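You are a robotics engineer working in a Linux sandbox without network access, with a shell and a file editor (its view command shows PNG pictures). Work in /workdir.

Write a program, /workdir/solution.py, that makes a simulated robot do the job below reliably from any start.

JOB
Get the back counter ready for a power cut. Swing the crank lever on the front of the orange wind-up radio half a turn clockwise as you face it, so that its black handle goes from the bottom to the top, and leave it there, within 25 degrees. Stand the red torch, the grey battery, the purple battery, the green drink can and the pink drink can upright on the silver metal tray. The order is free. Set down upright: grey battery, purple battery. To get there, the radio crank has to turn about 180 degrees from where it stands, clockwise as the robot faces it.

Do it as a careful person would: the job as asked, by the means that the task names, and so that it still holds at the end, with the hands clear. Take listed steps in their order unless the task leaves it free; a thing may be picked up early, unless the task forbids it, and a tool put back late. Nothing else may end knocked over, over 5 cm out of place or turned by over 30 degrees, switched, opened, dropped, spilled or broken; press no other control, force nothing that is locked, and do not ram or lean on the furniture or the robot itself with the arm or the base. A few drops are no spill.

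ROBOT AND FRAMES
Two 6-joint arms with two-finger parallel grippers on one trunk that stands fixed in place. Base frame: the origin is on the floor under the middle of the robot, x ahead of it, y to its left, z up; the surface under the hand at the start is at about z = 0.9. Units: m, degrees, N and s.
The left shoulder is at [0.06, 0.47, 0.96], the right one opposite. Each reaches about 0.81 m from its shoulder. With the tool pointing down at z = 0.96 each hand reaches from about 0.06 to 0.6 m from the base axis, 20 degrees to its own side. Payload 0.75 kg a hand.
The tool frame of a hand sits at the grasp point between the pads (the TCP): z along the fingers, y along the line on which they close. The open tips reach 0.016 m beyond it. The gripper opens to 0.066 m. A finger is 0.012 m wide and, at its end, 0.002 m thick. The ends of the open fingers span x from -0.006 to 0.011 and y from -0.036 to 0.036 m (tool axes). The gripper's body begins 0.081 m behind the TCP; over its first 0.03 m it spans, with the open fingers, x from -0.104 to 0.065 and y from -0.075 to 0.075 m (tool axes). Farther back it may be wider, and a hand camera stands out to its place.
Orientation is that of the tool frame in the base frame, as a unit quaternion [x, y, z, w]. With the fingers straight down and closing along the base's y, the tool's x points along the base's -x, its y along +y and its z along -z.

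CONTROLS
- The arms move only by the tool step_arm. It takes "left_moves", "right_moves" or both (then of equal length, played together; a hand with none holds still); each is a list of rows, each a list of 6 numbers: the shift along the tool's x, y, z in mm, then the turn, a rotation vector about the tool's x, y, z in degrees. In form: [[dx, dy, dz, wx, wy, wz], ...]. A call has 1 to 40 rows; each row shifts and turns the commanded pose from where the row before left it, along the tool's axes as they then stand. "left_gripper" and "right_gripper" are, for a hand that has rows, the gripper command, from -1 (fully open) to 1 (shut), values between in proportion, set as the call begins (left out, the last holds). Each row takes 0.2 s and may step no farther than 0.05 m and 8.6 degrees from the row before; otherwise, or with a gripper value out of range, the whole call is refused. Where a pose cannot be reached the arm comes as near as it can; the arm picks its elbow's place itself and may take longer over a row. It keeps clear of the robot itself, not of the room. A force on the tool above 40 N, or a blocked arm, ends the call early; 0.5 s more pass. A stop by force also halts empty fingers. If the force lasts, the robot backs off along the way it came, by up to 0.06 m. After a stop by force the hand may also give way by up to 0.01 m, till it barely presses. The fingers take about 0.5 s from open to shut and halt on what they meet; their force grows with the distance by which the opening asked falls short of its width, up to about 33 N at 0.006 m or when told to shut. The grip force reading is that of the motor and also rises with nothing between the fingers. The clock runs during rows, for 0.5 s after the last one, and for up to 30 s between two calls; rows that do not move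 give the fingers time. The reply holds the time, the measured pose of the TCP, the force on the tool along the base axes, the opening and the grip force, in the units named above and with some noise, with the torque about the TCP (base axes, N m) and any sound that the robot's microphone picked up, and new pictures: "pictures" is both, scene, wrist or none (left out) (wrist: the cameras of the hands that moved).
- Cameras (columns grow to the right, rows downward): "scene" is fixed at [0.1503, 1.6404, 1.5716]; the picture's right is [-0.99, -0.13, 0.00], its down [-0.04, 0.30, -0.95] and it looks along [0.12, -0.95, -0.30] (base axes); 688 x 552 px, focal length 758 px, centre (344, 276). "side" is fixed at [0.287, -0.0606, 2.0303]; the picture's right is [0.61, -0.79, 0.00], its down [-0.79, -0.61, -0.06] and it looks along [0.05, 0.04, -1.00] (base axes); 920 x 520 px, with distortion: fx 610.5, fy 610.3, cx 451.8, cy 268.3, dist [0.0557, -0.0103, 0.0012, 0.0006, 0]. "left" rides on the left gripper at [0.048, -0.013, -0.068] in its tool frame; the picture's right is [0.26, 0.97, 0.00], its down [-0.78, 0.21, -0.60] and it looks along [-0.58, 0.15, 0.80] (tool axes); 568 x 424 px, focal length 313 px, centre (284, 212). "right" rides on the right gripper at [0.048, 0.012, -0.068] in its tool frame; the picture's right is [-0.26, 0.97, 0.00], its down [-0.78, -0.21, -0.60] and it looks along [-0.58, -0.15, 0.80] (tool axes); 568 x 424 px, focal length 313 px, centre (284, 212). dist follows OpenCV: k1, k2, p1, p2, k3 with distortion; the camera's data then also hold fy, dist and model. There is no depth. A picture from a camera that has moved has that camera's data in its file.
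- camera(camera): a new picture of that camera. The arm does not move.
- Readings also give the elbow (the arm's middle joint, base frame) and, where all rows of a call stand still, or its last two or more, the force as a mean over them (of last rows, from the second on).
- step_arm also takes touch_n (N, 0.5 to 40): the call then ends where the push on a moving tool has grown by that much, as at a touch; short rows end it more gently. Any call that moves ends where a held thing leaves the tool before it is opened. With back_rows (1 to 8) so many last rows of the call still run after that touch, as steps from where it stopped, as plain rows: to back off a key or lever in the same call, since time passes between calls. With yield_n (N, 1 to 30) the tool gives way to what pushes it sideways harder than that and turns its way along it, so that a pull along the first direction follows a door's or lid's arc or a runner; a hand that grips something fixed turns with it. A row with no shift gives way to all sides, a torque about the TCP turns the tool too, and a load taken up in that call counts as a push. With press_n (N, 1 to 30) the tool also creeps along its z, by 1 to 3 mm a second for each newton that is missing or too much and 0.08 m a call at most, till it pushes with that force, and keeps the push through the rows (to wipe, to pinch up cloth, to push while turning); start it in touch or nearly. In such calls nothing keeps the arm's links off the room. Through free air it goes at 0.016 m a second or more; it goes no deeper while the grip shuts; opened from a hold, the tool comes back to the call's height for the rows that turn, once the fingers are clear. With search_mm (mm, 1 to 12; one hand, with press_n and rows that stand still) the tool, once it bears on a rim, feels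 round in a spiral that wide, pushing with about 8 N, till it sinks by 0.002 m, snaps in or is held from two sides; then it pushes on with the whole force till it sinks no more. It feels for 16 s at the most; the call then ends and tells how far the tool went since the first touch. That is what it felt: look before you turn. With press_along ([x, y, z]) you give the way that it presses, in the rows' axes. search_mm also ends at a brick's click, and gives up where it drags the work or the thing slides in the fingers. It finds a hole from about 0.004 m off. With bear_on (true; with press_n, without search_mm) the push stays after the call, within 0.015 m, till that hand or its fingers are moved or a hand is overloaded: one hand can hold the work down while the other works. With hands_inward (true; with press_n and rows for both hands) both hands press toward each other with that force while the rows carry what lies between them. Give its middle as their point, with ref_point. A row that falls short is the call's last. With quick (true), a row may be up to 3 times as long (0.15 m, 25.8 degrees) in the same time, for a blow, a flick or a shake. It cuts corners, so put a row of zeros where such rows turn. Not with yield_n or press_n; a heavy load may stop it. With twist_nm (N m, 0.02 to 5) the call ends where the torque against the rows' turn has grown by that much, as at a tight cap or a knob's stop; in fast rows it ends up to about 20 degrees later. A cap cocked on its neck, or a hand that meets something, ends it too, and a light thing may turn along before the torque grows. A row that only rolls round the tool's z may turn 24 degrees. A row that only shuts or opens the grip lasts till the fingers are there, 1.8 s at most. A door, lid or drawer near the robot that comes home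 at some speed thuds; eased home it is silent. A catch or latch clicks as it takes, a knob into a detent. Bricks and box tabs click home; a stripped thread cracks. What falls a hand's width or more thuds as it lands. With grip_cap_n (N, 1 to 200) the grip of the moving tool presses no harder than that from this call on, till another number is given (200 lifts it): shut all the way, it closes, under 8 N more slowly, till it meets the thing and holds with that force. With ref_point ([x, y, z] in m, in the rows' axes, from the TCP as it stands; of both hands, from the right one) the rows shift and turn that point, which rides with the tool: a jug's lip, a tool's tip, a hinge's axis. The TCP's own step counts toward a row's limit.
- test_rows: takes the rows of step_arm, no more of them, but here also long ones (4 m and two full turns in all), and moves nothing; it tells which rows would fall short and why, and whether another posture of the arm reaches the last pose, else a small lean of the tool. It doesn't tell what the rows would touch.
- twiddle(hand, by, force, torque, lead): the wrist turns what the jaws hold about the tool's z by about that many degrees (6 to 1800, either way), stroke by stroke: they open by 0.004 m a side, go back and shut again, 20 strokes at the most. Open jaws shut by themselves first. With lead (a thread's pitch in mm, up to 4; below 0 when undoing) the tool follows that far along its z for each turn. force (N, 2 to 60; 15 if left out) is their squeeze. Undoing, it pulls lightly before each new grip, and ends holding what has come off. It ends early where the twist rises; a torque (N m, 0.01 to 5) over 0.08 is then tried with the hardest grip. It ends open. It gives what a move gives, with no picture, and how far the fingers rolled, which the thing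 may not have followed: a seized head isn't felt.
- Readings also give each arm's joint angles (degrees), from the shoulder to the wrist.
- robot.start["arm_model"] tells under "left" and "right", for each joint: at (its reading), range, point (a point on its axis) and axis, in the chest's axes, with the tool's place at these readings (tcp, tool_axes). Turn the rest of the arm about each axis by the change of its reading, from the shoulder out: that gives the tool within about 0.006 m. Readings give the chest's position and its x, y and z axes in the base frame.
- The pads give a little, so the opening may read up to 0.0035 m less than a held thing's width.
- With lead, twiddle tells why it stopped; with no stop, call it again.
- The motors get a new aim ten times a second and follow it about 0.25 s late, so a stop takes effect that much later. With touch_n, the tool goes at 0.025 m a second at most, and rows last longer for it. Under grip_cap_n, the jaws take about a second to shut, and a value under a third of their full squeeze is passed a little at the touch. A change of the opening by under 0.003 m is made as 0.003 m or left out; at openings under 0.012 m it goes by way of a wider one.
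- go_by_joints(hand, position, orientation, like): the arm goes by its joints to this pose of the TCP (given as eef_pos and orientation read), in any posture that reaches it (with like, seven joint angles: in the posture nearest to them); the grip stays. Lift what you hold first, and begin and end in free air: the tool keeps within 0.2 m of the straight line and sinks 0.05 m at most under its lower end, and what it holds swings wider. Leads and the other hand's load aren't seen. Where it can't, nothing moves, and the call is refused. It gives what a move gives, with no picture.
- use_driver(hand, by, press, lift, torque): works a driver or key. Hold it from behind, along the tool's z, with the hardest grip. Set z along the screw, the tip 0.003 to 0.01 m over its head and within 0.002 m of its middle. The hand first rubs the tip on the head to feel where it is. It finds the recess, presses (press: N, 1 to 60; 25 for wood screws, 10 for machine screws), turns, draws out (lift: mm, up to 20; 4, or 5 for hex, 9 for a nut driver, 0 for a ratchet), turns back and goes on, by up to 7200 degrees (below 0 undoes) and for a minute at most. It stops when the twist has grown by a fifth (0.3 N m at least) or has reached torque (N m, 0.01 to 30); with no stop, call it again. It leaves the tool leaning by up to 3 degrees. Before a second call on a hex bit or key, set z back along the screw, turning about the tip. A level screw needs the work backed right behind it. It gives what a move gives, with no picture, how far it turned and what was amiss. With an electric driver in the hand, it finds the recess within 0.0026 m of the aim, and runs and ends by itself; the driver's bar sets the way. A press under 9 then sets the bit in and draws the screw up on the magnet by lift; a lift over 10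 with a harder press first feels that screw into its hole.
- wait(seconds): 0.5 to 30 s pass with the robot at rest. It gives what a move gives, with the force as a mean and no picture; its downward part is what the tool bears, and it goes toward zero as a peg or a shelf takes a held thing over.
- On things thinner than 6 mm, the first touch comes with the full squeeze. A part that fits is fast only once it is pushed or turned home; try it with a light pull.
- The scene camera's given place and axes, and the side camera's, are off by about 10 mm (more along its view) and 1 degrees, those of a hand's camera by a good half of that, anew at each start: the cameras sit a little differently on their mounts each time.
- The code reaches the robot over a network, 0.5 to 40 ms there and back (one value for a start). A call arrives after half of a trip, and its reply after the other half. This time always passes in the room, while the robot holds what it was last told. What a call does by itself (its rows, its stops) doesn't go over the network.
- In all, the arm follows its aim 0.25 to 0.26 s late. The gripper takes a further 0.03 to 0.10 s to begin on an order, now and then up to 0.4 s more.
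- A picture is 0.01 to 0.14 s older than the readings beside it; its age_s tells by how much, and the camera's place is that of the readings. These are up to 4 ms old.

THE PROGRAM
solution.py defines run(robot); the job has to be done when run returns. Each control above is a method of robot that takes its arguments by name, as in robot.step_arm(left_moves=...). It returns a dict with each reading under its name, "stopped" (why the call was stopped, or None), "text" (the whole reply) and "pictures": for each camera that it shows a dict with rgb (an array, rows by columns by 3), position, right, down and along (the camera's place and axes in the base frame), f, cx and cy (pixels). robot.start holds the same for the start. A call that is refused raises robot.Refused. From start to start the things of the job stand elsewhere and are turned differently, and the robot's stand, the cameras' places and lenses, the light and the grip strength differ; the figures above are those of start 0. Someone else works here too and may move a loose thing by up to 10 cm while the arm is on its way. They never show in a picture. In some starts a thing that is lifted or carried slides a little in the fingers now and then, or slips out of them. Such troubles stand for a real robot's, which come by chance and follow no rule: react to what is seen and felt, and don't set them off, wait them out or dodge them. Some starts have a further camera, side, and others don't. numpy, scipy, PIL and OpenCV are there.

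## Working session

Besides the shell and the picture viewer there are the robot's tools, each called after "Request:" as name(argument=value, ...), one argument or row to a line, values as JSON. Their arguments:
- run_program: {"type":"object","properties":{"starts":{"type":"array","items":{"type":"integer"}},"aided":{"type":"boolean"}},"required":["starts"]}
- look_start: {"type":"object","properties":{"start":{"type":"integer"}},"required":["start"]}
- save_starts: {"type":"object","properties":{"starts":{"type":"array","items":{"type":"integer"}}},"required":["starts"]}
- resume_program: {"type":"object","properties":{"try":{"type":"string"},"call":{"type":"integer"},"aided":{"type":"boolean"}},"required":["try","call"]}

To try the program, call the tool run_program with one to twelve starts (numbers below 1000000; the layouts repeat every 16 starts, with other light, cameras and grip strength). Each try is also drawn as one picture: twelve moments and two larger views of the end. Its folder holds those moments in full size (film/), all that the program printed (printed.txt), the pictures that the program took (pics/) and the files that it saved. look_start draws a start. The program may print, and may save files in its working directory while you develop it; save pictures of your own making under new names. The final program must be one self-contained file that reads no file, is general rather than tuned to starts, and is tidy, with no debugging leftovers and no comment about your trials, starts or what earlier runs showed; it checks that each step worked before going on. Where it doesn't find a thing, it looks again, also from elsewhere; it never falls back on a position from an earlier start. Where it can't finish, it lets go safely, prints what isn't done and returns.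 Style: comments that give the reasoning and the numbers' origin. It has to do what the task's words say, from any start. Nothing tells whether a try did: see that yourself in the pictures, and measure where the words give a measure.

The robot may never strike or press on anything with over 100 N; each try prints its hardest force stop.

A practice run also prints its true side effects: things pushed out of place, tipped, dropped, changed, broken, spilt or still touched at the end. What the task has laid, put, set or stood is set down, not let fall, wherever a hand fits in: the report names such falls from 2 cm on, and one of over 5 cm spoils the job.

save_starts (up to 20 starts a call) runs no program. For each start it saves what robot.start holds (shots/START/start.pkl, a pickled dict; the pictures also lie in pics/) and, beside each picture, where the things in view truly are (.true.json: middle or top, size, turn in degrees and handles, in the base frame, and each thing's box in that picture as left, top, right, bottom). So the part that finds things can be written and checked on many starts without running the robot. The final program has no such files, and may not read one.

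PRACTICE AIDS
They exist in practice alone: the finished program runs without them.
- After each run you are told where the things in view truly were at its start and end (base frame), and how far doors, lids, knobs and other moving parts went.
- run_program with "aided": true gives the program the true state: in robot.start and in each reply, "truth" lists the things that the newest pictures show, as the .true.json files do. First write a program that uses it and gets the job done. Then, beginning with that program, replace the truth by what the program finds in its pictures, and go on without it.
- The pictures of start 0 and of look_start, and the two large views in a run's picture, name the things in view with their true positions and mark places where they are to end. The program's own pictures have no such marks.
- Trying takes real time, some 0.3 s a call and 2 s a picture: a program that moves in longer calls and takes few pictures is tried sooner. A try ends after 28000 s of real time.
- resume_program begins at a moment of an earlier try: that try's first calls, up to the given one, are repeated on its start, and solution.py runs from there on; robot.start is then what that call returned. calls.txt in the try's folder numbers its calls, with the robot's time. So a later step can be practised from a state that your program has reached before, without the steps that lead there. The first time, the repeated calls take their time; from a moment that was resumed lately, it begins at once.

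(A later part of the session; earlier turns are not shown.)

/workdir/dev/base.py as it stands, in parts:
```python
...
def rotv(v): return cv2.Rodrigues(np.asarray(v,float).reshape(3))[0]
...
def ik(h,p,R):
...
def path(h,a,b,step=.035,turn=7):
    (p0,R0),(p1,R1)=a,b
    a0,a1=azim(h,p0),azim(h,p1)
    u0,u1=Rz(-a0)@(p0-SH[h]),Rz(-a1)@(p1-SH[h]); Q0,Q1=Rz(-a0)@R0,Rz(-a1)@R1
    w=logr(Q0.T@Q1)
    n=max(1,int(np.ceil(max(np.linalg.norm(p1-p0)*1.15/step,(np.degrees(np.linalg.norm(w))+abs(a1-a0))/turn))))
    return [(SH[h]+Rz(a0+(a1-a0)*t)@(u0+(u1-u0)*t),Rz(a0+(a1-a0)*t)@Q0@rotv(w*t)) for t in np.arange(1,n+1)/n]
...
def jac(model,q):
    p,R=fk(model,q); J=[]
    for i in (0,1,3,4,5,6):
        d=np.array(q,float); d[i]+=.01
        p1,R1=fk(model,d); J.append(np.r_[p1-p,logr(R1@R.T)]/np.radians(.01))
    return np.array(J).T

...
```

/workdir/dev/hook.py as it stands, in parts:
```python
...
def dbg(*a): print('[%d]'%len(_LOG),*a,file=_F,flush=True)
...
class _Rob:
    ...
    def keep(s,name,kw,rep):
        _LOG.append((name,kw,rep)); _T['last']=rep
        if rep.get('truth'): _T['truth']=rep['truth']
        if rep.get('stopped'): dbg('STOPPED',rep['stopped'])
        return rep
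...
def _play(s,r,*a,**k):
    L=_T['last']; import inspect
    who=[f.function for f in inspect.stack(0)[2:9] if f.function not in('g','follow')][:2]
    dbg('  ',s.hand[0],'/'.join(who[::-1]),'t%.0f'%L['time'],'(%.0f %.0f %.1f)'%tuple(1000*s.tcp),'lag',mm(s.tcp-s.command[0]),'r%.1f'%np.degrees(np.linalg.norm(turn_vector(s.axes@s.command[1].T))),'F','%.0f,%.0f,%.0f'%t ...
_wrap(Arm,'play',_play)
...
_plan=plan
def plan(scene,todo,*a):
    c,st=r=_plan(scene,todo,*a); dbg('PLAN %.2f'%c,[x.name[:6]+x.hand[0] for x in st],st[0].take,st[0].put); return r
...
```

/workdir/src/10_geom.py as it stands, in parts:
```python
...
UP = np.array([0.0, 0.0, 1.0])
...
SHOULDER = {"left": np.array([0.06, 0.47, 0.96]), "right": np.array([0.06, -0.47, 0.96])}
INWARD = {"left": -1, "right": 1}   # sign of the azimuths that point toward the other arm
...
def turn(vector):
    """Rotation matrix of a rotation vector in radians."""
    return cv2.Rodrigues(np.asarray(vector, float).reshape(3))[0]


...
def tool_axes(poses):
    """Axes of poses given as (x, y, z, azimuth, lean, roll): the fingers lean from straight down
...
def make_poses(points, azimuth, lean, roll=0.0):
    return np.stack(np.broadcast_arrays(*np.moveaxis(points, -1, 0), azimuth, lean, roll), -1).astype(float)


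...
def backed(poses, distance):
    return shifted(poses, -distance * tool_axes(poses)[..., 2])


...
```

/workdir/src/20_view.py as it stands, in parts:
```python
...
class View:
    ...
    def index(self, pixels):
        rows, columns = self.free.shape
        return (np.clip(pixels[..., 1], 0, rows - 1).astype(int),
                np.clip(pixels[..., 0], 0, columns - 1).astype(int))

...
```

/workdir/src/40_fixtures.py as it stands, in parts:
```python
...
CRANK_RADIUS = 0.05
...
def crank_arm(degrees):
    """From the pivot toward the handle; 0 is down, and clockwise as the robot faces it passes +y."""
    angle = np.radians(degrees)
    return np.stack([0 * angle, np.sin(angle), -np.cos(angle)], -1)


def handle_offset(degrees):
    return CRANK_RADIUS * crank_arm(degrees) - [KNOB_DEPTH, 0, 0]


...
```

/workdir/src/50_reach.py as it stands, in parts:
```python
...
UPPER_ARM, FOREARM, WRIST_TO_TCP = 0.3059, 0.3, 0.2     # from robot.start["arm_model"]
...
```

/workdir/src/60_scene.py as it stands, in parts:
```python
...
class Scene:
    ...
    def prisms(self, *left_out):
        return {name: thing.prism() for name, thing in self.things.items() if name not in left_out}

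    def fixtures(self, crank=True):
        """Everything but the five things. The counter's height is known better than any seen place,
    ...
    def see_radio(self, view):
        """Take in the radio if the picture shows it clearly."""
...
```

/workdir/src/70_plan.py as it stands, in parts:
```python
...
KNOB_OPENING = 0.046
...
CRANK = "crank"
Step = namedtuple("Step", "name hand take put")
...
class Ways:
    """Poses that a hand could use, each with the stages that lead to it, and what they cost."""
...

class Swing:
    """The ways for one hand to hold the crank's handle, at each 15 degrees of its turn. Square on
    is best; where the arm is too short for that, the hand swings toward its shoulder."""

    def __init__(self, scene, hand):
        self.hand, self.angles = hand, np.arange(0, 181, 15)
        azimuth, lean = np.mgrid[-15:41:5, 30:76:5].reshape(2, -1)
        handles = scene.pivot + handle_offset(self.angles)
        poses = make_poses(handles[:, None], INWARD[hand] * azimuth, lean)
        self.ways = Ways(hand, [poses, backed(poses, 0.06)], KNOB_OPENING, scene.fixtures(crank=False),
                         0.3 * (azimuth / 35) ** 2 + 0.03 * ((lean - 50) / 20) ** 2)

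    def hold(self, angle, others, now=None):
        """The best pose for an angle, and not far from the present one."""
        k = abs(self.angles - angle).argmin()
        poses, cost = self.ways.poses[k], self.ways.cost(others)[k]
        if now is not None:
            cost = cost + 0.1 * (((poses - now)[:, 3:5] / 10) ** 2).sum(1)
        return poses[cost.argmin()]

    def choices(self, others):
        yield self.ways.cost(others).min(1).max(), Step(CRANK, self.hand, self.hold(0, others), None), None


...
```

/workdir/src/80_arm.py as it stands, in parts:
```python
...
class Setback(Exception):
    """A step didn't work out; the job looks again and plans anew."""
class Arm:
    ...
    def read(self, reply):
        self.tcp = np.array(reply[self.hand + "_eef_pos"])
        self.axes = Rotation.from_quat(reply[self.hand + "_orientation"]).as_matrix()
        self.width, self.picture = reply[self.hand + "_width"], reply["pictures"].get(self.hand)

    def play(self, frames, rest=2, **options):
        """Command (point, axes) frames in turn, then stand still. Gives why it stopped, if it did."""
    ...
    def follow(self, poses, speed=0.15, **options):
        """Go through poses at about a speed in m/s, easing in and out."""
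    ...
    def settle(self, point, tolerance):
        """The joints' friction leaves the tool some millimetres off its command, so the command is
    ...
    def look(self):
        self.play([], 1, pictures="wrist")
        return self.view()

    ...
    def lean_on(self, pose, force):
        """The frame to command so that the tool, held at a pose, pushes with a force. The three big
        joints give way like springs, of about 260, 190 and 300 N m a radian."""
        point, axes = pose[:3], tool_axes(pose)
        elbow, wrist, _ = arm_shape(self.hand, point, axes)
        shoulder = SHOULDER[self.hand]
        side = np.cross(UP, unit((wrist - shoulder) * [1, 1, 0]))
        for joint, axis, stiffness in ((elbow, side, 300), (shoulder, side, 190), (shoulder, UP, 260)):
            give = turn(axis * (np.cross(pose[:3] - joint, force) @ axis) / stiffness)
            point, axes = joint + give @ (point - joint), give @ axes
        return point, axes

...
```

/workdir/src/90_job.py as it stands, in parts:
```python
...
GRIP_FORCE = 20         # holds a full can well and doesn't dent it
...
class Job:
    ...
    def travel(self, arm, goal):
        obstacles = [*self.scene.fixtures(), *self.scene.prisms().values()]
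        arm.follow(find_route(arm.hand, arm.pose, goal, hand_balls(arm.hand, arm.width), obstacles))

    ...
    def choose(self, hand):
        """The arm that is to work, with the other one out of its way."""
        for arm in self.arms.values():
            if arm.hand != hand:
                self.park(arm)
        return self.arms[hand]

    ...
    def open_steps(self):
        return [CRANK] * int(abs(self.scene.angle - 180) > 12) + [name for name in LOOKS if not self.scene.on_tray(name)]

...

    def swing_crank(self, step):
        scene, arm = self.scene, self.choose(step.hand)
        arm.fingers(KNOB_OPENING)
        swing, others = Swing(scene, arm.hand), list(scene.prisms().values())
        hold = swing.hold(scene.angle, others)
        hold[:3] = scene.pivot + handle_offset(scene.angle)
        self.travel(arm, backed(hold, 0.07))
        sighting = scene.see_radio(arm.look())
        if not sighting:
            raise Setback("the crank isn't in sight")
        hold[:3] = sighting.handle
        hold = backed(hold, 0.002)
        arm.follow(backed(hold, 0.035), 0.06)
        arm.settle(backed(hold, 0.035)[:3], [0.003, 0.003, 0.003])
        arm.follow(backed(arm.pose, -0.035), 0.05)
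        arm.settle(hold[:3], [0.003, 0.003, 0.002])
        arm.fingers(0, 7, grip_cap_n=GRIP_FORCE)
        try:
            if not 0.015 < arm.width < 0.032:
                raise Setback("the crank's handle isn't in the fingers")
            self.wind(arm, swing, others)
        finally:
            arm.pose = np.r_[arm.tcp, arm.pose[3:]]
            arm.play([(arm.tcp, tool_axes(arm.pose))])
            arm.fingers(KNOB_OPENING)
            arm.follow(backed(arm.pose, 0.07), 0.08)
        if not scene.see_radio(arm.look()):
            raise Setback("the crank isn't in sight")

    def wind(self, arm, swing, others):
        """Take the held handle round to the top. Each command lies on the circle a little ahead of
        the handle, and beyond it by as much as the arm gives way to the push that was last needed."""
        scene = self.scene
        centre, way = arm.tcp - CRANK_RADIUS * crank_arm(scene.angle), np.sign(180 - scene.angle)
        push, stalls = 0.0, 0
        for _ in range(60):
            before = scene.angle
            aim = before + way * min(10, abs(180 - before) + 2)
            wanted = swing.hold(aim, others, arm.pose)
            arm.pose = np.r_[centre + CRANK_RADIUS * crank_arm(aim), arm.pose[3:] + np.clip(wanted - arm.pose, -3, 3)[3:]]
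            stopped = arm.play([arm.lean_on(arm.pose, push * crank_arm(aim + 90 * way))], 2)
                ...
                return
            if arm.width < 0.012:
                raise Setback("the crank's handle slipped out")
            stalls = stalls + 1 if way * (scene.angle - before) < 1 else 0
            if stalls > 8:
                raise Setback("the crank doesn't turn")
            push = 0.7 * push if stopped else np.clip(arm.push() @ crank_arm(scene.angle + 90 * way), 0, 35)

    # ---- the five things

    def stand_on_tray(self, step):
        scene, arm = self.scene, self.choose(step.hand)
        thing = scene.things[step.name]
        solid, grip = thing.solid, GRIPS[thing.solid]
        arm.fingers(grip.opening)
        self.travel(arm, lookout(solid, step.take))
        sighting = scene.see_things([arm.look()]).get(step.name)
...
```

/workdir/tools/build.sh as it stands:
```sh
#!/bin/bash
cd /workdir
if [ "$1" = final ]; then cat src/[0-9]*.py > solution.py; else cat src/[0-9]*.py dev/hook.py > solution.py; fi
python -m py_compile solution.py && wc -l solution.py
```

Request:
run_program(
  starts=[4],
  aided=true,
)

```text
start 4: the program ran to its end; ended at 174 s after 76 calls; force stops 14, the hardest at 40 N; side effects: none; picture: runs/009_start4/film.png
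truly, at the start (base frame, m): radio crank middle [0.657, 0.14, 0.961], turned to 0.0 degrees (shut 0.0, open 360.0); torch battery middle [0.341, -0.252, 0.93], turned -22.0 degrees; baking tray middle [0.479, 0.142, 0.909], turned 102.0 degrees; torch middle [0.402, -0.143, 0.975], turned 105.0 degrees; torch battery middle [0.511, -0.242, 0.93], turned -160.0 degrees; drink can middle [0.344, 0.523, 0.967], turned -59.0 degrees; drink can middle [0.433, 0.468, 0.967], turned -3.0 degrees; wind-up radio power switch middle [0.67, 0.25, 1.035], turned to 0.0 degrees (shut 0.0, open 90.0); pod key middle [0.599, 0.43, 0.904], turned -72.0 degrees; post tray middle [0.585, -0.5, 0.932], turned -90.0 degrees; pod key middle [0.6, 0.486, 0.904], turned -78.0 degrees; pod key middle [0.6, 0.543, 0.904], turned -84.0 degrees
truly, at the end (base frame, m): radio crank middle [0.657, 0.159, 0.972], turned to 55.3 degrees (shut 0.0, open 360.0); torch battery middle [0.341, -0.252, 0.93], turned -22.0 degrees; baking tray middle [0.479, 0.142, 0.909], turned 102.0 degrees; torch middle [0.402, -0.143, 0.975], turned 105.0 degrees; torch battery middle [0.511, -0.242, 0.93], turned -160.0 degrees; drink can middle [0.344, 0.523, 0.967], turned -59.0 degrees; drink can middle [0.433, 0.468, 0.967], turned -3.0 degrees
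truly, parts that move: radio crank turns from 0 (shut) to 360 (open) degrees: 0 at the start, 0 to 55.3 on the way, 55.3 at the end; wind-up radio power switch turns from 0 (shut) to 90 (open) degrees: 0 at the start, 0 to 0 on the way, 0 at the end
Setback: the crank doesn't turn
calls 77 time 174.2 cpu 36
```

```bash
cd /workdir; cut -c1-260 runs/009_start4/trace.txt | sed -n '22,110p' | awk '/STOPPED/{if(n++>1){print substr($0,1,40);next}}1'
```

```text
[15] see purple battery 1.30 seen 0.62 rng 0.40 at (518.7 -231.2) err (6.1 9.8) tilt 0 axis [-1.6 -0.4]
[15] tray [0.488 0.131 1.685] (9.0 -11.3) -5.5 {'basket': array([ 0.61 , -0.496,  0.006]), 'cash box': array([0.69 , 0.914, 3.11 ])} [0.699 0.138 0.985]
[15] PLAN 1.09 ['crankl', 'green l', 'pink cl', 'purpler', 'red tor', 'grey br'] [ 0.633  0.138  0.935  5.    50.     0.   ] None
[16]    r park/travel t71 (172 -311 1265.2) lag (-3.8 -3.6 -4.8) r0.9 F -3,-5,-18 w65.9 g0
[17]    l preview/travel t77 (475 254 1121.3) lag (-2.3 1.1 1.3) r0.3 F -9,4,-5 w65.9 g0
[18]    l preview/look t78 (475 254 1121.3) lag (-2.3 1.1 1.3) r0.3 F -8,4,-5 w65.9 g0
[18] radio ('0.61 2', '(693.1 134.3 985.0)') 0.0 (0.7 -7.1 5.8)
[18] PLAN 1.16 ['crankl', 'green l', 'pink cl', 'purpler', 'red tor', 'grey br'] [ 0.627  0.134  0.935  5.    55.     0.   ] None
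[19]    l swing_crank/fingers t82 (475 255 1121.4) lag (-1.8 1.6 1.4) r0.1 F -8,5,-7 w46.0 g0
[20]    l swing_crank/travel t86 (569 133 976.1) lag (-0.7 1.3 0.9) r0.4 F -12,14,-1 w46.0 g0
[21]    l swing_crank/look t87 (569 133 976.1) lag (-0.7 1.2 0.9) r0.4 F -11,14,0 w46.0 g0
[21] radio ('0.65 -1', '(689.9 146.9 985.0)') 0.0 (1.2 6.5 -2.9)
[22]    l work/swing_crank t90 (592 144 953.4) lag (-1.8 0.2 0.0) r0.7 F -13,11,2 w46.0 g0
[23]    l work/swing_crank t92 (621 147 934.3) lag (-1.5 0.8 1.0) r0.5 F -15,12,1 w46.0 g0
[24]    l swing_crank/fingers t94 (622 146 934.4) lag (-0.7 0.1 1.1) r0.5 F -6,3,4 w21.5 g20
[25]    l swing_crank/wind t95 (622 147 934.3) lag (-0.4 -8.5 -0.6) r0.8 F 18,-19,3 w21.5 g21 ang -1 push [-9. 10.  2.]
[26]    l swing_crank/wind t96 (622 148 934.0) lag (-6.2 -19.8 -2.6) r2.2 F 7,-14,1 w21.5 g21 ang -1 push [-7. 17.  3.]
[27]    l swing_crank/wind t97 (622 149 934.0) lag (-10.1 -28.4 -4.8) r3.3 F 7,-20,3 w21.5 g21 ang -0 push [-8. 23.  4.]
[28]    l swing_crank/wind t98 (622 152 933.7) lag (-13.8 -34.2 -8.0) r3.9 F -1,-16,-1 w21.5 g21 ang 1 push [-5. 26.  6.]
[29]    l swing_crank/wind t100 (622 156 933.6) lag (-15.8 -36.3 -13.6) r4.4 F 6,-24,-0 w21.5 g21 ang 4 push [-4. 27.  8.]
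[30]    l swing_crank/wind t101 (622 161 934.0) lag (-16.6 -35.5 -20.6) r4.5 F 5,-24,-3 w21.1 g20 ang 9 push [-3. 27. 10.]
[31]    l swing_crank/wind t102 (622 165 934.5) lag (-16.6 -34.5 -29.3) r4.6 F 6,-25,-7 w20.7 g20 ang 15 push [-4. 27. 13.]
[32]    l swing_crank/wind t103 (622 171 936.0) lag (-17.0 -32.4 -36.5) r5.2 F 7,-24,-8 w19.9 g17 ang 19 push [-3. 25. 15.]
[33]    l swing_crank/wind t104 (622 172 936.7) lag (-16.2 -33.3 -45.9) r5.7 F 12,-28,-13 w19.9 g17 ang 25 push [-9. 29. 20.]
[34]    l swing_crank/wind t105 (623 176 939.0) lag (-17.2 -34.1 -52.9) r6.3 F 7,-24,-14 w19.5 g16 ang 27 push [-9. 29. 22.]
[35] STOPPED stopped in row 3 (left hand): the force on the tool passed its limit at 40 N (the readings are from after the stop); the commanded pose is now the measured one
[35]    l swing_crank/wind t106 (623 176 939.2) lag (0.0 0.0 0.0) r0.0 F -5,5,-1 w19.5 g17 ang 32 push [0. 0. 0.]
[36] STOPPED stopped in row 4 (left hand): the force on the tool passed its limit at 40 N (the readings are from after the stop); the commanded pose is now the measured one
[36]    l swing_crank/wind t108 (623 177 939.7) lag (0.0 0.0 0.0) r0.0 F -3,3,-3 w19.5 g16 ang 32 push [0. 0. 0.]
[37]    l swing_crank/wind t109 (623 179 940.6) lag (-7.7 -17.3 -35.4) r3.8 F 24,-26,-12 w19.1 g16 ang 33 push [-10.  17.  15.]
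[38] STOPPED stopped in row 3 (left hand
[38]    l swing_crank/wind t110 (623 180 941.3) lag (0.0 0.0 0.0) r0.0 F -3,4,-2 w19.1 g16 ang 35 push [0. 0. 0.]
[39]    l swing_crank/wind t111 (623 180 941.4) lag (-7.1 -16.4 -36.3) r3.9 F 18,-20,-15 w19.1 g16 ang 37 push [-11.  17.  16.]
[40]    l swing_crank/wind t112 (623 180 941.5) lag (-10.2 -21.9 -48.8) r5.3 F 21,-26,-18 w19.1 g17 ang 37 push [-12.  22.  21.]
[41]    l swing_crank/wind t114 (624 180 941.6) lag (-13.0 -27.7 -61.5) r6.8 F 11,-22,-24 w19.1 g16 ang 37 push [-15.  28.  26.]
[42] STOPPED stopped in row 3 (left hand
[42]    l swing_crank/wind t115 (623 180 941.6) lag (0.0 0.0 0.0) r0.0 F -4,5,-1 w19.1 g16 ang 37 push [0. 0. 0.]
[43]    l swing_crank/wind t116 (623 180 941.7) lag (-10.8 -22.6 -51.3) r5.7 F 19,-27,-17 w19.1 g16 ang 37 push [-12.  23.  22.]
[44] STOPPED stopped in row 3 (left hand
[44]    l swing_crank/wind t117 (623 180 941.7) lag (0.0 0.0 0.0) r0.0 F -3,4,-2 w19.1 g16 ang 38 push [0. 0. 0.]
[45]    l swing_crank/wind t118 (623 181 942.3) lag (-9.5 -19.9 -46.7) r5.0 F 22,-25,-16 w19.1 g16 ang 37 push [-11.  20.  20.]
[46] STOPPED stopped in row 3 (left hand
[46]    l swing_crank/wind t120 (623 181 942.3) lag (0.0 0.0 0.0) r0.0 F -4,3,-1 w19.1 g16 ang 39 push [0. 0. 0.]
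[47]    l swing_crank/wind t121 (623 181 942.5) lag (-8.4 -18.2 -44.0) r4.7 F 20,-22,-16 w19.1 g16 ang 38 push [-11.  19.  18.]
[48]    l swing_crank/wind t122 (623 182 942.5) lag (-11.2 -23.4 -56.8) r6.1 F 17,-22,-22 w19.1 g16 ang 39 push [-14.  24.  24.]
[49] STOPPED stopped in row 3 (left hand
[49]    l swing_crank/wind t123 (623 182 942.5) lag (0.0 0.0 0.0) r0.0 F -3,4,-2 w19.1 g16 ang 39 push [0. 0. 0.]
[50]    l swing_crank/wind t124 (624 182 943.0) lag (-9.9 -20.3 -51.3) r5.5 F 21,-27,-17 w19.1 g16 ang 39 push [-12.  21.  21.]
[51]    l swing_crank/wind t126 (624 183 943.0) lag (-12.2 -25.2 -64.5) r6.6 F 17,-27,-22 w19.1 g16 ang 40 push [-15.  26.  27.]
[52] STOPPED stopped in row 2 (left hand
[52]    l swing_crank/wind t126 (623 182 943.2) lag (0.0 0.0 0.0) r0.0 F -0,0,1 w19.1 g16 ang 40 push [0. 0. 0.]
[53] STOPPED stopped in row 4 (left hand
[53]    l swing_crank/wind t128 (623 183 943.3) lag (0.0 0.0 0.0) r0.0 F -6,4,-0 w19.1 g16 ang 40 push [0. 0. 0.]
[54]    l swing_crank/wind t130 (623 184 944.6) lag (-6.9 -13.9 -39.9) r4.0 F 20,-21,-12 w18.7 g21 ang 41 push [-9. 15. 16.]
[55]    l swing_crank/wind t131 (623 185 945.1) lag (-8.7 -17.5 -51.7) r5.4 F 24,-26,-16 w18.7 g21 ang 43 push [-12.  19.  21.]
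[56] STOPPED stopped in row 3 (left hand
[56]    l swing_crank/wind t132 (623 185 945.1) lag (0.0 0.0 0.0) r0.0 F -4,5,-3 w18.7 g21 ang 43 push [0. 0. 0.]
[57]    l swing_crank/wind t133 (623 185 945.2) lag (-7.9 -15.9 -48.1) r5.0 F 16,-20,-17 w18.7 g21 ang 43 push [-11.  17.  20.]
[58] STOPPED stopped in row 3 (left hand
[58]    l swing_crank/wind t134 (623 185 945.2) lag (0.0 0.0 0.0) r0.0 F -4,4,-1 w18.7 g21 ang 44 push [0. 0. 0.]
[59]    l swing_crank/wind t136 (623 186 945.8) lag (-7.2 -14.1 -44.5) r4.4 F 22,-24,-14 w18.7 g21 ang 43 push [-10.  16.  18.]
[60] STOPPED stopped in row 3 (left hand
[60]    l swing_crank/wind t137 (623 185 945.8) lag (0.0 0.0 0.0) r0.0 F -4,4,-2 w18.7 g21 ang 45 push [0. 0. 0.]
[61]    l swing_crank/wind t138 (623 186 946.1) lag (-6.5 -13.1 -42.3) r4.5 F 26,-26,-14 w18.3 g21 ang 44 push [-10.  15.  17.]
[62]    l swing_crank/wind t139 (623 186 946.1) lag (-8.7 -17.2 -55.0) r5.8 F 17,-21,-20 w18.3 g21 ang 45 push [-12.  19.  23.]
[63]    l swing_crank/wind t140 (623 186 946.2) lag (-10.9 -21.7 -68.3) r7.2 F 15,-24,-24 w18.3 g21 ang 45 push [-15.  24.  28.]
[64] STOPPED stopped in row 3 (left hand
[64]    l swing_crank/wind t141 (623 186 946.2) lag (0.0 0.0 0.0) r0.0 F -5,5,-2 w18.3 g21 ang 45 push [0. 0. 0.]
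[65] STOPPED stopped in row 4 (left hand
[65]    l swing_crank/wind t143 (623 186 946.4) lag (0.0 0.0 0.0) r0.0 F -3,4,-4 w18.3 g20 ang 45 push [0. 0. 0.]
[66]    l swing_crank/wind t144 (623 186 946.7) lag (-6.6 -13.0 -43.6) r4.8 F 4,-8,-18 w18.3 g21 ang 45 push [-10.  15.  18.]
[67]    l swing_crank/wind t145 (623 186 946.8) lag (-8.7 -16.7 -56.0) r6.1 F 12,-16,-20 w18.3 g21 ang 46 push [-12.  19.  23.]
[68]    l swing_crank/wind t146 (623 186 946.9) lag (-10.8 -21.1 -69.2) r7.5 F 12,-20,-26 w18.3 g21 ang 46 push [-15.  24.  28.]
[69]    l work/swing_crank t148 (623 187 946.8) lag (-0.3 0.2 -0.1) r0.5 F 3,-1,-2 w18.3 g21
[70]    l swing_crank/fingers t149 (623 187 946.8) lag (-0.3 0.3 -0.1) r0.2 F 3,-1,0 w46.4 g0
[71]    l work/swing_crank t151 (568 181 976.2) lag (2.0 -0.6 -10.9) r0.9 F 15,-12,-4 w46.4 g0
[71] tray [0.488 0.131 1.685] (9.0 -11.3) -5.5 {'basket': array([ 0.61 , -0.496,  0.006]), 'cash box': array([0.69 , 0.914, 3.11 ])} [0.69  0.147 0.985]
[72]    l view_tray/travel t156 (393 209 1184.9) lag (-1.4 3.3 4.9) r1.0 F -13,11,-16 w46.4 g0
[73]    l view_tray/look t157 (393 209 1185.1) lag (-1.3 3.3 5.1) r1.0 F -14,12,-17 w46.4 g0
[74]    l park/travel t161 (211 349 1271.8) lag (-5.3 3.6 1.8) r1.4 F -6,2,-14 w46.4 g0
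[75]    r view_tray/travel t166 (332 -90 1178.3) lag (-0.9 -3.0 -1.7) r0.7 F -10,-16,-15 w65.9 g0
[76]    r view_tray/look t166 (332 -90 1178.3) lag (-0.9 -3.0 -1.7) r0.7 F -12,-16,-15 w65.9 g0
[76] see red torch 1.09 seen 1.00 rng 0.28 at (404.3 -137.6) err (1.6 5.8) tilt 0 axis [-1.4 -1.1]
[76] see purple battery 1.32 seen 0.72 rng 0.40 at (518.6 -233.6) err (7.5 6.1) tilt 0 axis [-1.5 -1. ]
[76] tray [0.487 0.15  1.692] (7.6 8.4) -5.0 {'basket': array([ 0.61 , -0.496,  0.006]), 'cash box': array([0.69 , 0.914, 3.11 ])} [0.69  0.147 0.985]
[77]    r park/travel t174 (169 -310 1264.5) lag (-4.7 -4.5 -5.5) r1.2 F -1,-7,-17 w65.9 g0
```

```bash
cd /workdir; cat > dev/k3.py <<'E'
import sys; sys.path.insert(0,'dev')
import base as B, numpy as np, pickle
from scipy.spatial.transform import Rotation as Rot
np.set_printoptions(precision=2,suppress=True,linewidth=200)
for run in sys.argv[1:]:
  L=pickle.load(open(run+'/log.pkl','rb')); st=L[0][2]
  for h in('left','right'):
    pose=lambda d:(np.array(d[h+'_eef_pos']),Rot.from_quat(d[h+'_orientation']).as_matrix())
    p,R=pose(st); X=[];Y=[]
    for n,kw,d in L[1:]:
        if h+'_moves' not in kw: continue
        for r in kw[h+'_moves']:
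            r=np.array(r); p=p+R@r[:3]/1000; R=R@B.rotv(np.radians(r[3:]))
        if d['stopped']: p,R=pose(d); continue
        qc,qr=B.ik(h,p,R),B.ik(h,*pose(d))
        if qc is None or qr is None: continue
        J=B.jac(st['arm_model'][h],np.array(d[h+'_joint angles']))
        Y.append(J.T@np.r_[d[h+'_ft_force'],d[h+'_wrist_torque']]); X.append(np.radians(qr-qc)[[0,1,3,4,5,6]])
    X,Y=np.array(X),np.array(Y)
    for j in range(6):
        k=np.polyfit(X[:,j],Y[:,j],1); print(h,j,'K %.0f off %.2f res %.2f'%(*k,np.std(Y[:,j]-np.polyval(k,X[:,j]))),'lag range',np.degrees([X[:,j].min(),X[:,j].max()]),'tau',np.array([Y[:,j].min(),Y[:,j].max()]))
    if h=='left': print(np.c_[np.degrees(X),Y][10:34])
E
python dev/k3.py runs/009_start4
```

```text
left 0 K 207 off 0.70 res 1.52 lag range [-1.47  3.34] tau [-3.21 12.34]
left 1 K 121 off 0.74 res 2.24 lag range [-1.68  5.65] tau [-2.68 15.58]
left 2 K 235 off 0.40 res 2.20 lag range [-1.32  0.99] tau [-6.5   5.72]
left 3 K 44 off 0.03 res 0.48 lag range [-0.48  2.1 ] tau [-1.08  2.02]
left 4 K 290 off -0.67 res 2.88 lag range [-0.97  0.46] tau [-6.08  3.77]
left 5 K 8 off -0.02 res 0.09 lag range [-1.87  0.47] tau [-0.36  0.11]
[[-0.14 -0.34  0.16  0.75  0.   -0.77 -2.9  -0.11  3.93  0.73  2.8   0.04]
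 [-0.13 -0.32  0.13  0.75  0.02 -0.78 -3.21 -0.5   3.49  0.57  2.73  0.04]
 [ 0.1  -0.15 -0.04  0.85  0.46 -1.   -2.06 -0.68  3.38  0.7   3.04  0.08]
 [ 0.03 -0.27  0.05  0.76  0.42 -0.75 -2.09 -0.06  3.93  0.6   3.29 -0.04]
 [ 0.01 -0.11 -0.28  0.97  0.39 -0.71  0.4  -2.68 -0.43 -0.02  0.25 -0.04]
 [ 0.65  0.75 -0.97 -0.48 -0.05  0.47  4.15 -2.26 -6.5  -1.08 -3.73  0.11]
 [ 1.68  0.86 -0.9  -0.27 -0.42 -0.14  5.52 -1.2  -3.71 -0.5  -3.08 -0.13]
 [ 2.48  1.2  -1.27  0.28 -0.29 -1.12  8.85 -2.4  -5.19 -0.4  -4.25 -0.1 ]
 [ 3.03  1.37 -1.32  1.17 -0.19 -1.79  9.7   0.09 -1.98  0.33 -3.47 -0.25]
 [ 3.34  1.74 -1.11  1.17 -0.07 -1.87 11.57  0.13 -3.93  0.1  -4.6  -0.26]
 [ 3.27  2.11 -0.79  1.67 -0.19 -1.83 11.87  1.86 -2.64  0.39 -4.54 -0.28]
 [ 3.23  2.77 -0.51  1.4  -0.23 -1.22 12.07  4.04 -1.66  0.66 -4.6  -0.31]
 [ 3.12  3.22 -0.32  1.9   0.05 -1.65 11.38  4.62 -1.3   1.   -4.6  -0.08]
 [ 3.11  4.2  -0.55  2.1   0.01 -1.68 12.34  7.9  -0.45  0.98 -5.23 -0.36]
 [ 3.22  4.59 -0.13  2.03 -0.06 -1.44 11.67  8.6   1.17  1.55 -4.72 -0.16]
 [ 1.53  3.23 -0.1   0.64 -0.49 -0.59  7.18  7.29 -2.49  0.21 -4.91 -0.14]
 [ 1.45  3.38 -0.23  0.73 -0.36 -0.75  6.21  8.88 -0.02  0.54 -4.4  -0.23]
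 [ 2.03  4.35  0.03  0.73 -0.37 -0.76  8.7  10.72 -0.02  1.02 -5.24 -0.08]
 [ 2.57  5.39  0.06  1.34 -0.26 -1.37  9.48 14.33  4.51  1.91 -4.18 -0.3 ]
 [ 2.04  4.44  0.18  1.07 -0.56 -1.15  9.35 10.43  0.03  1.13 -5.19 -0.07]
 [ 1.76  3.95  0.56  0.14 -0.97 -0.32  8.07  9.57 -0.91  0.73 -5.49 -0.13]
 [ 1.6   3.82  0.29  0.44 -0.76 -0.62  7.13  9.55 -0.31  0.58 -5.05 -0.27]
 [ 2.13  4.85  0.44  0.66 -0.65 -0.73  8.08 12.86  2.34  1.31 -4.79 -0.26]
 [ 1.77  4.33  0.38  1.07 -0.78 -0.87  9.75  9.98 -0.8   0.95 -6.08 -0.16]]
right 0 K -33 off 0.26 res 0.21 lag range [0.22 1.32] tau [-0.53  0.34]
right 1 K 9 off 1.46 res 0.39 lag range [-2.5   1.15] tau [0.84 2.02]
right 2 K 22 off 3.19 res 0.63 lag range [0.06 3.39] tau [2.42 4.45]
right 3 K 32 off 0.21 res 0.19 lag range [-1.03 -0.14] tau [-0.47  0.26]
right 4 K -25 off 1.00 res 0.55 lag range [-1.91  0.35] tau [0.28 1.94]
right 5 K 5 off -0.06 res 0.06 lag range [-0.11  0.85] tau [-0.1   0.07]
```

```bash
cd /workdir; python - <<'E'
s=open('src/70_plan.py').read()
i=s.index("class Swing:"); j=s.index("def plan(")
s=s[:i]+'''def crank_poses(handle, angle, azimuth, lean, late):
    """Poses at the handle, rolled so that a pad pushes it squarely round. The wrist can't roll
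    the whole half turn, so from the level position on (late) the other pad does the pushing."""
    poses = make_poses(handle, azimuth, lean)
    x, y, _ = np.moveaxis((crank_arm(angle + 90 - 180 * late)[..., None] * tool_axes(poses)).sum(-2), -1, 0)
    poses[..., 5] = np.degrees(np.arctan2(-x, y))
    return poses


class Swing:
    """The ways for one hand to hold the crank's handle, at each 15 degrees of its turn. The pad
    should face the way that it pushes, and the elbow stay bent: near a straight elbow its friction
    reads as a force that nearly reaches the robot's limit by itself."""

    def __init__(self, scene, hand):
        self.hand, self.start = hand, scene.angle
        self.angles, self.late = np.r_[0:91:15, 90:181:15][:, None], np.repeat([False, True], 7)[:, None]
        azimuth, lean = np.mgrid[-10:41:5, 35:76:5].reshape(2, -1)
        poses = crank_poses(scene.pivot + handle_offset(self.angles), self.angles, INWARD[hand] * azimuth, lean, self.late)
        fingers = tool_axes(poses)[..., 2]
        stretch = np.linalg.norm(poses[..., :3] - WRIST_TO_TCP * fingers - SHOULDER[hand], axis=-1)
        awkward = (0.4 * (fingers * crank_arm(self.angles + 90)).sum(-1) ** 2 + 0.4 * (np.maximum(stretch - 0.51, 0) / 0.07) ** 2
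                   + 0.03 * ((lean - 55) / 20) ** 2 + 0.03 * (azimuth / 30) ** 2)
        self.ways = Ways(hand, [poses, backed(poses, 0.06)], KNOB_OPENING, scene.fixtures(crank=False), awkward)

    def hold(self, angle, late, others, now=None):
        """The best azimuth and lean for an angle, and not far from those of a present pose."""
        k = (abs(self.angles - angle) + 360 * (self.late != late)).argmin()
        options, cost = self.ways.poses[k, :, 3:5], self.ways.cost(others)[k]
        if now is not None:
            cost = cost + 0.05 * (((options - now[3:5]) / 10) ** 2).sum(1)
        return options[cost.argmin()]

    def choices(self, others):
        ahead = self.angles[:, 0] > min(self.start, 180) - 15
        yield self.ways.cost(others).min(1)[ahead].max(), Step(CRANK, self.hand, None, None), None


'''+s[j:]
open('src/70_plan.py','w').write(s)

s=open('src/90_job.py').read()
i=s.index("    def swing_crank(self, step):"); j=s.index("    # ---- the five things")
s=s[:i]+'''    def swing_crank(self, step):
        """Stroke by stroke, with a close look before and after each."""
        scene, arm = self.scene, self.choose(step.hand)
        arm.fingers(KNOB_OPENING)
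        for _ in range(5):
            swing, others, late = Swing(scene, arm.hand), list(scene.prisms().values()), scene.angle > 72
            azimuth, lean = swing.hold(scene.angle, late, others)
            self.travel(arm, backed(make_poses(scene.pivot + handle_offset(scene.angle), azimuth, lean), 0.075))
            believed = scene.angle
            sighting = scene.see_radio(arm.look())
            if not sighting:
                raise Setback("the crank isn't in sight")
            if CRANK not in self.open_steps():
                return
            if abs(scene.angle - believed) < 15:
                self.stroke(arm, crank_poses(sighting.handle, scene.angle, azimuth, lean, late), late, swing, others)
        raise Setback("the crank doesn't get to the top")

    def stroke(self, arm, hold, late, swing, others):
        arm.follow(backed(hold, 0.05), 0.15)
        arm.follow(backed(hold, 0.032), 0.06)
        arm.settle(backed(hold, 0.032)[:3], [0.003, 0.003, 0.003])
        arm.follow(backed(arm.pose, -0.032), 0.05)
        arm.settle(hold[:3], [0.003, 0.003, 0.002])
        try:
            arm.fingers(0, 7, grip_cap_n=GRIP_FORCE)
            if not 0.015 < arm.width < 0.033:
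                raise Setback("the crank's handle isn't in the fingers")
            # The handle doesn't spin on its lever, so it would roll out of a firm grip.
            arm.fingers(0.027, 2)
            self.wind(arm, 180 if late else 90, late, swing, others)
        finally:
            arm.pose = np.r_[arm.tcp, arm.pose[3:]]
            arm.play([(arm.tcp, tool_axes(arm.pose))])
            arm.fingers(KNOB_OPENING)
            arm.follow(backed(arm.pose, 0.06), 0.08)

    def wind(self, arm, goal, late, swing, others):
        """Push the handle round to an angle. Each command lies on its circle a little ahead of it,
        and beyond that by as much as the arm gives way to the push that was last needed."""
        scene = self.scene
        centre, way = arm.tcp - CRANK_RADIUS * crank_arm(scene.angle), np.sign(goal - scene.angle)
        push, stalls = 3.0, 0
        for _ in range(40):
            before = scene.angle
            aim = before + 10 * way
            azimuth, lean = arm.pose[3:5] + np.clip(swing.hold(aim, late, others, arm.pose) - arm.pose[3:5], -3, 3)
            arm.pose = crank_poses(centre + CRANK_RADIUS * crank_arm(aim), aim, azimuth, lean, late)
            stopped = arm.play([arm.lean_on(arm.pose, push * crank_arm(aim + 90 * way))], 1)
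            _, y, z = arm.tcp - centre
            scene.angle = (np.degrees(np.arctan2(y, -z)) + 90) % 360 - 90
            stalls = stalls + 1 if way * (scene.angle - before) < 1 else 0
            if way * (scene.angle - goal) > -1 or stalls > 7:
                return
            push = 0.7 * push if stopped else np.clip(arm.push() @ crank_arm(scene.angle + 90 * way), 0, 35)

'''+s[j:]
open('src/90_job.py','w').write(s)
s=open('src/80_arm.py').read()
s=s.replace("of about 260, 190 and 300 N m","of about 210, 190 and 250 N m").replace("((elbow, side, 300), (shoulder, side, 190), (shoulder, UP, 260))","((elbow, side, 250), (shoulder, side, 190), (shoulder, UP, 210))")
open('src/80_arm.py','w').write(s)
s=open('dev/hook.py').read()
s=s.replace("""'push',s.push().round()]""","""'push',s.push().round(),s.pose[3:].round()]""").replace("dbg('STOPPED',rep['stopped'])","dbg('STOPPED',rep['stopped'][16:110])")
open('dev/hook.py','w').write(s)
E
tools/build.sh
```

```text
1340 solution.py
```

Request:
run_program(
  starts=[4],
  aided=true,
)

```text
start 4: the program ran to its end; ended at 331 s after 137 calls; force stops 2, the hardest at 40 N; side effects: none; picture: runs/010_start4/film.png
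truly, at the start (base frame, m): radio crank middle [0.657, 0.14, 0.961], turned to 0.0 degrees (shut 0.0, open 360.0); torch battery middle [0.341, -0.252, 0.93], turned -22.0 degrees; baking tray middle [0.479, 0.142, 0.909], turned 102.0 degrees; torch middle [0.402, -0.143, 0.975], turned 105.0 degrees; torch battery middle [0.511, -0.242, 0.93], turned -160.0 degrees; drink can middle [0.344, 0.523, 0.967], turned -59.0 degrees; drink can middle [0.433, 0.468, 0.967], turned -3.0 degrees; wind-up radio power switch middle [0.67, 0.25, 1.035], turned to 0.0 degrees (shut 0.0, open 90.0); pod key middle [0.599, 0.43, 0.904], turned -72.0 degrees; post tray middle [0.585, -0.5, 0.932], turned -90.0 degrees; pod key middle [0.6, 0.486, 0.904], turned -78.0 degrees; pod key middle [0.6, 0.543, 0.904], turned -84.0 degrees
truly, at the end (base frame, m): radio crank middle [0.657, 0.138, 1.008], turned to 184.4 degrees (shut 0.0, open 360.0); torch battery middle [0.341, -0.252, 0.93], turned -22.0 degrees; baking tray middle [0.479, 0.143, 0.909], turned 102.0 degrees; torch middle [0.402, -0.143, 0.975], turned 105.0 degrees; torch battery middle [0.426, 0.084, 0.934], turned -146.0 degrees; drink can middle [0.535, 0.13, 0.971], turned -71.0 degrees; drink can middle [0.433, 0.468, 0.967], turned -3.0 degrees
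truly, parts that move: radio crank turns from 0 (shut) to 360 (open) degrees: 0 at the start, 0 to 184.4 on the way, 184.4 at the end; wind-up radio power switch turns from 0 (shut) to 90 (open) degrees: 0 at the start, 0 to 0 on the way, 0 at the end
Setback: the red torch isn't where it was
calls 138 time 330.5 cpu 59
```

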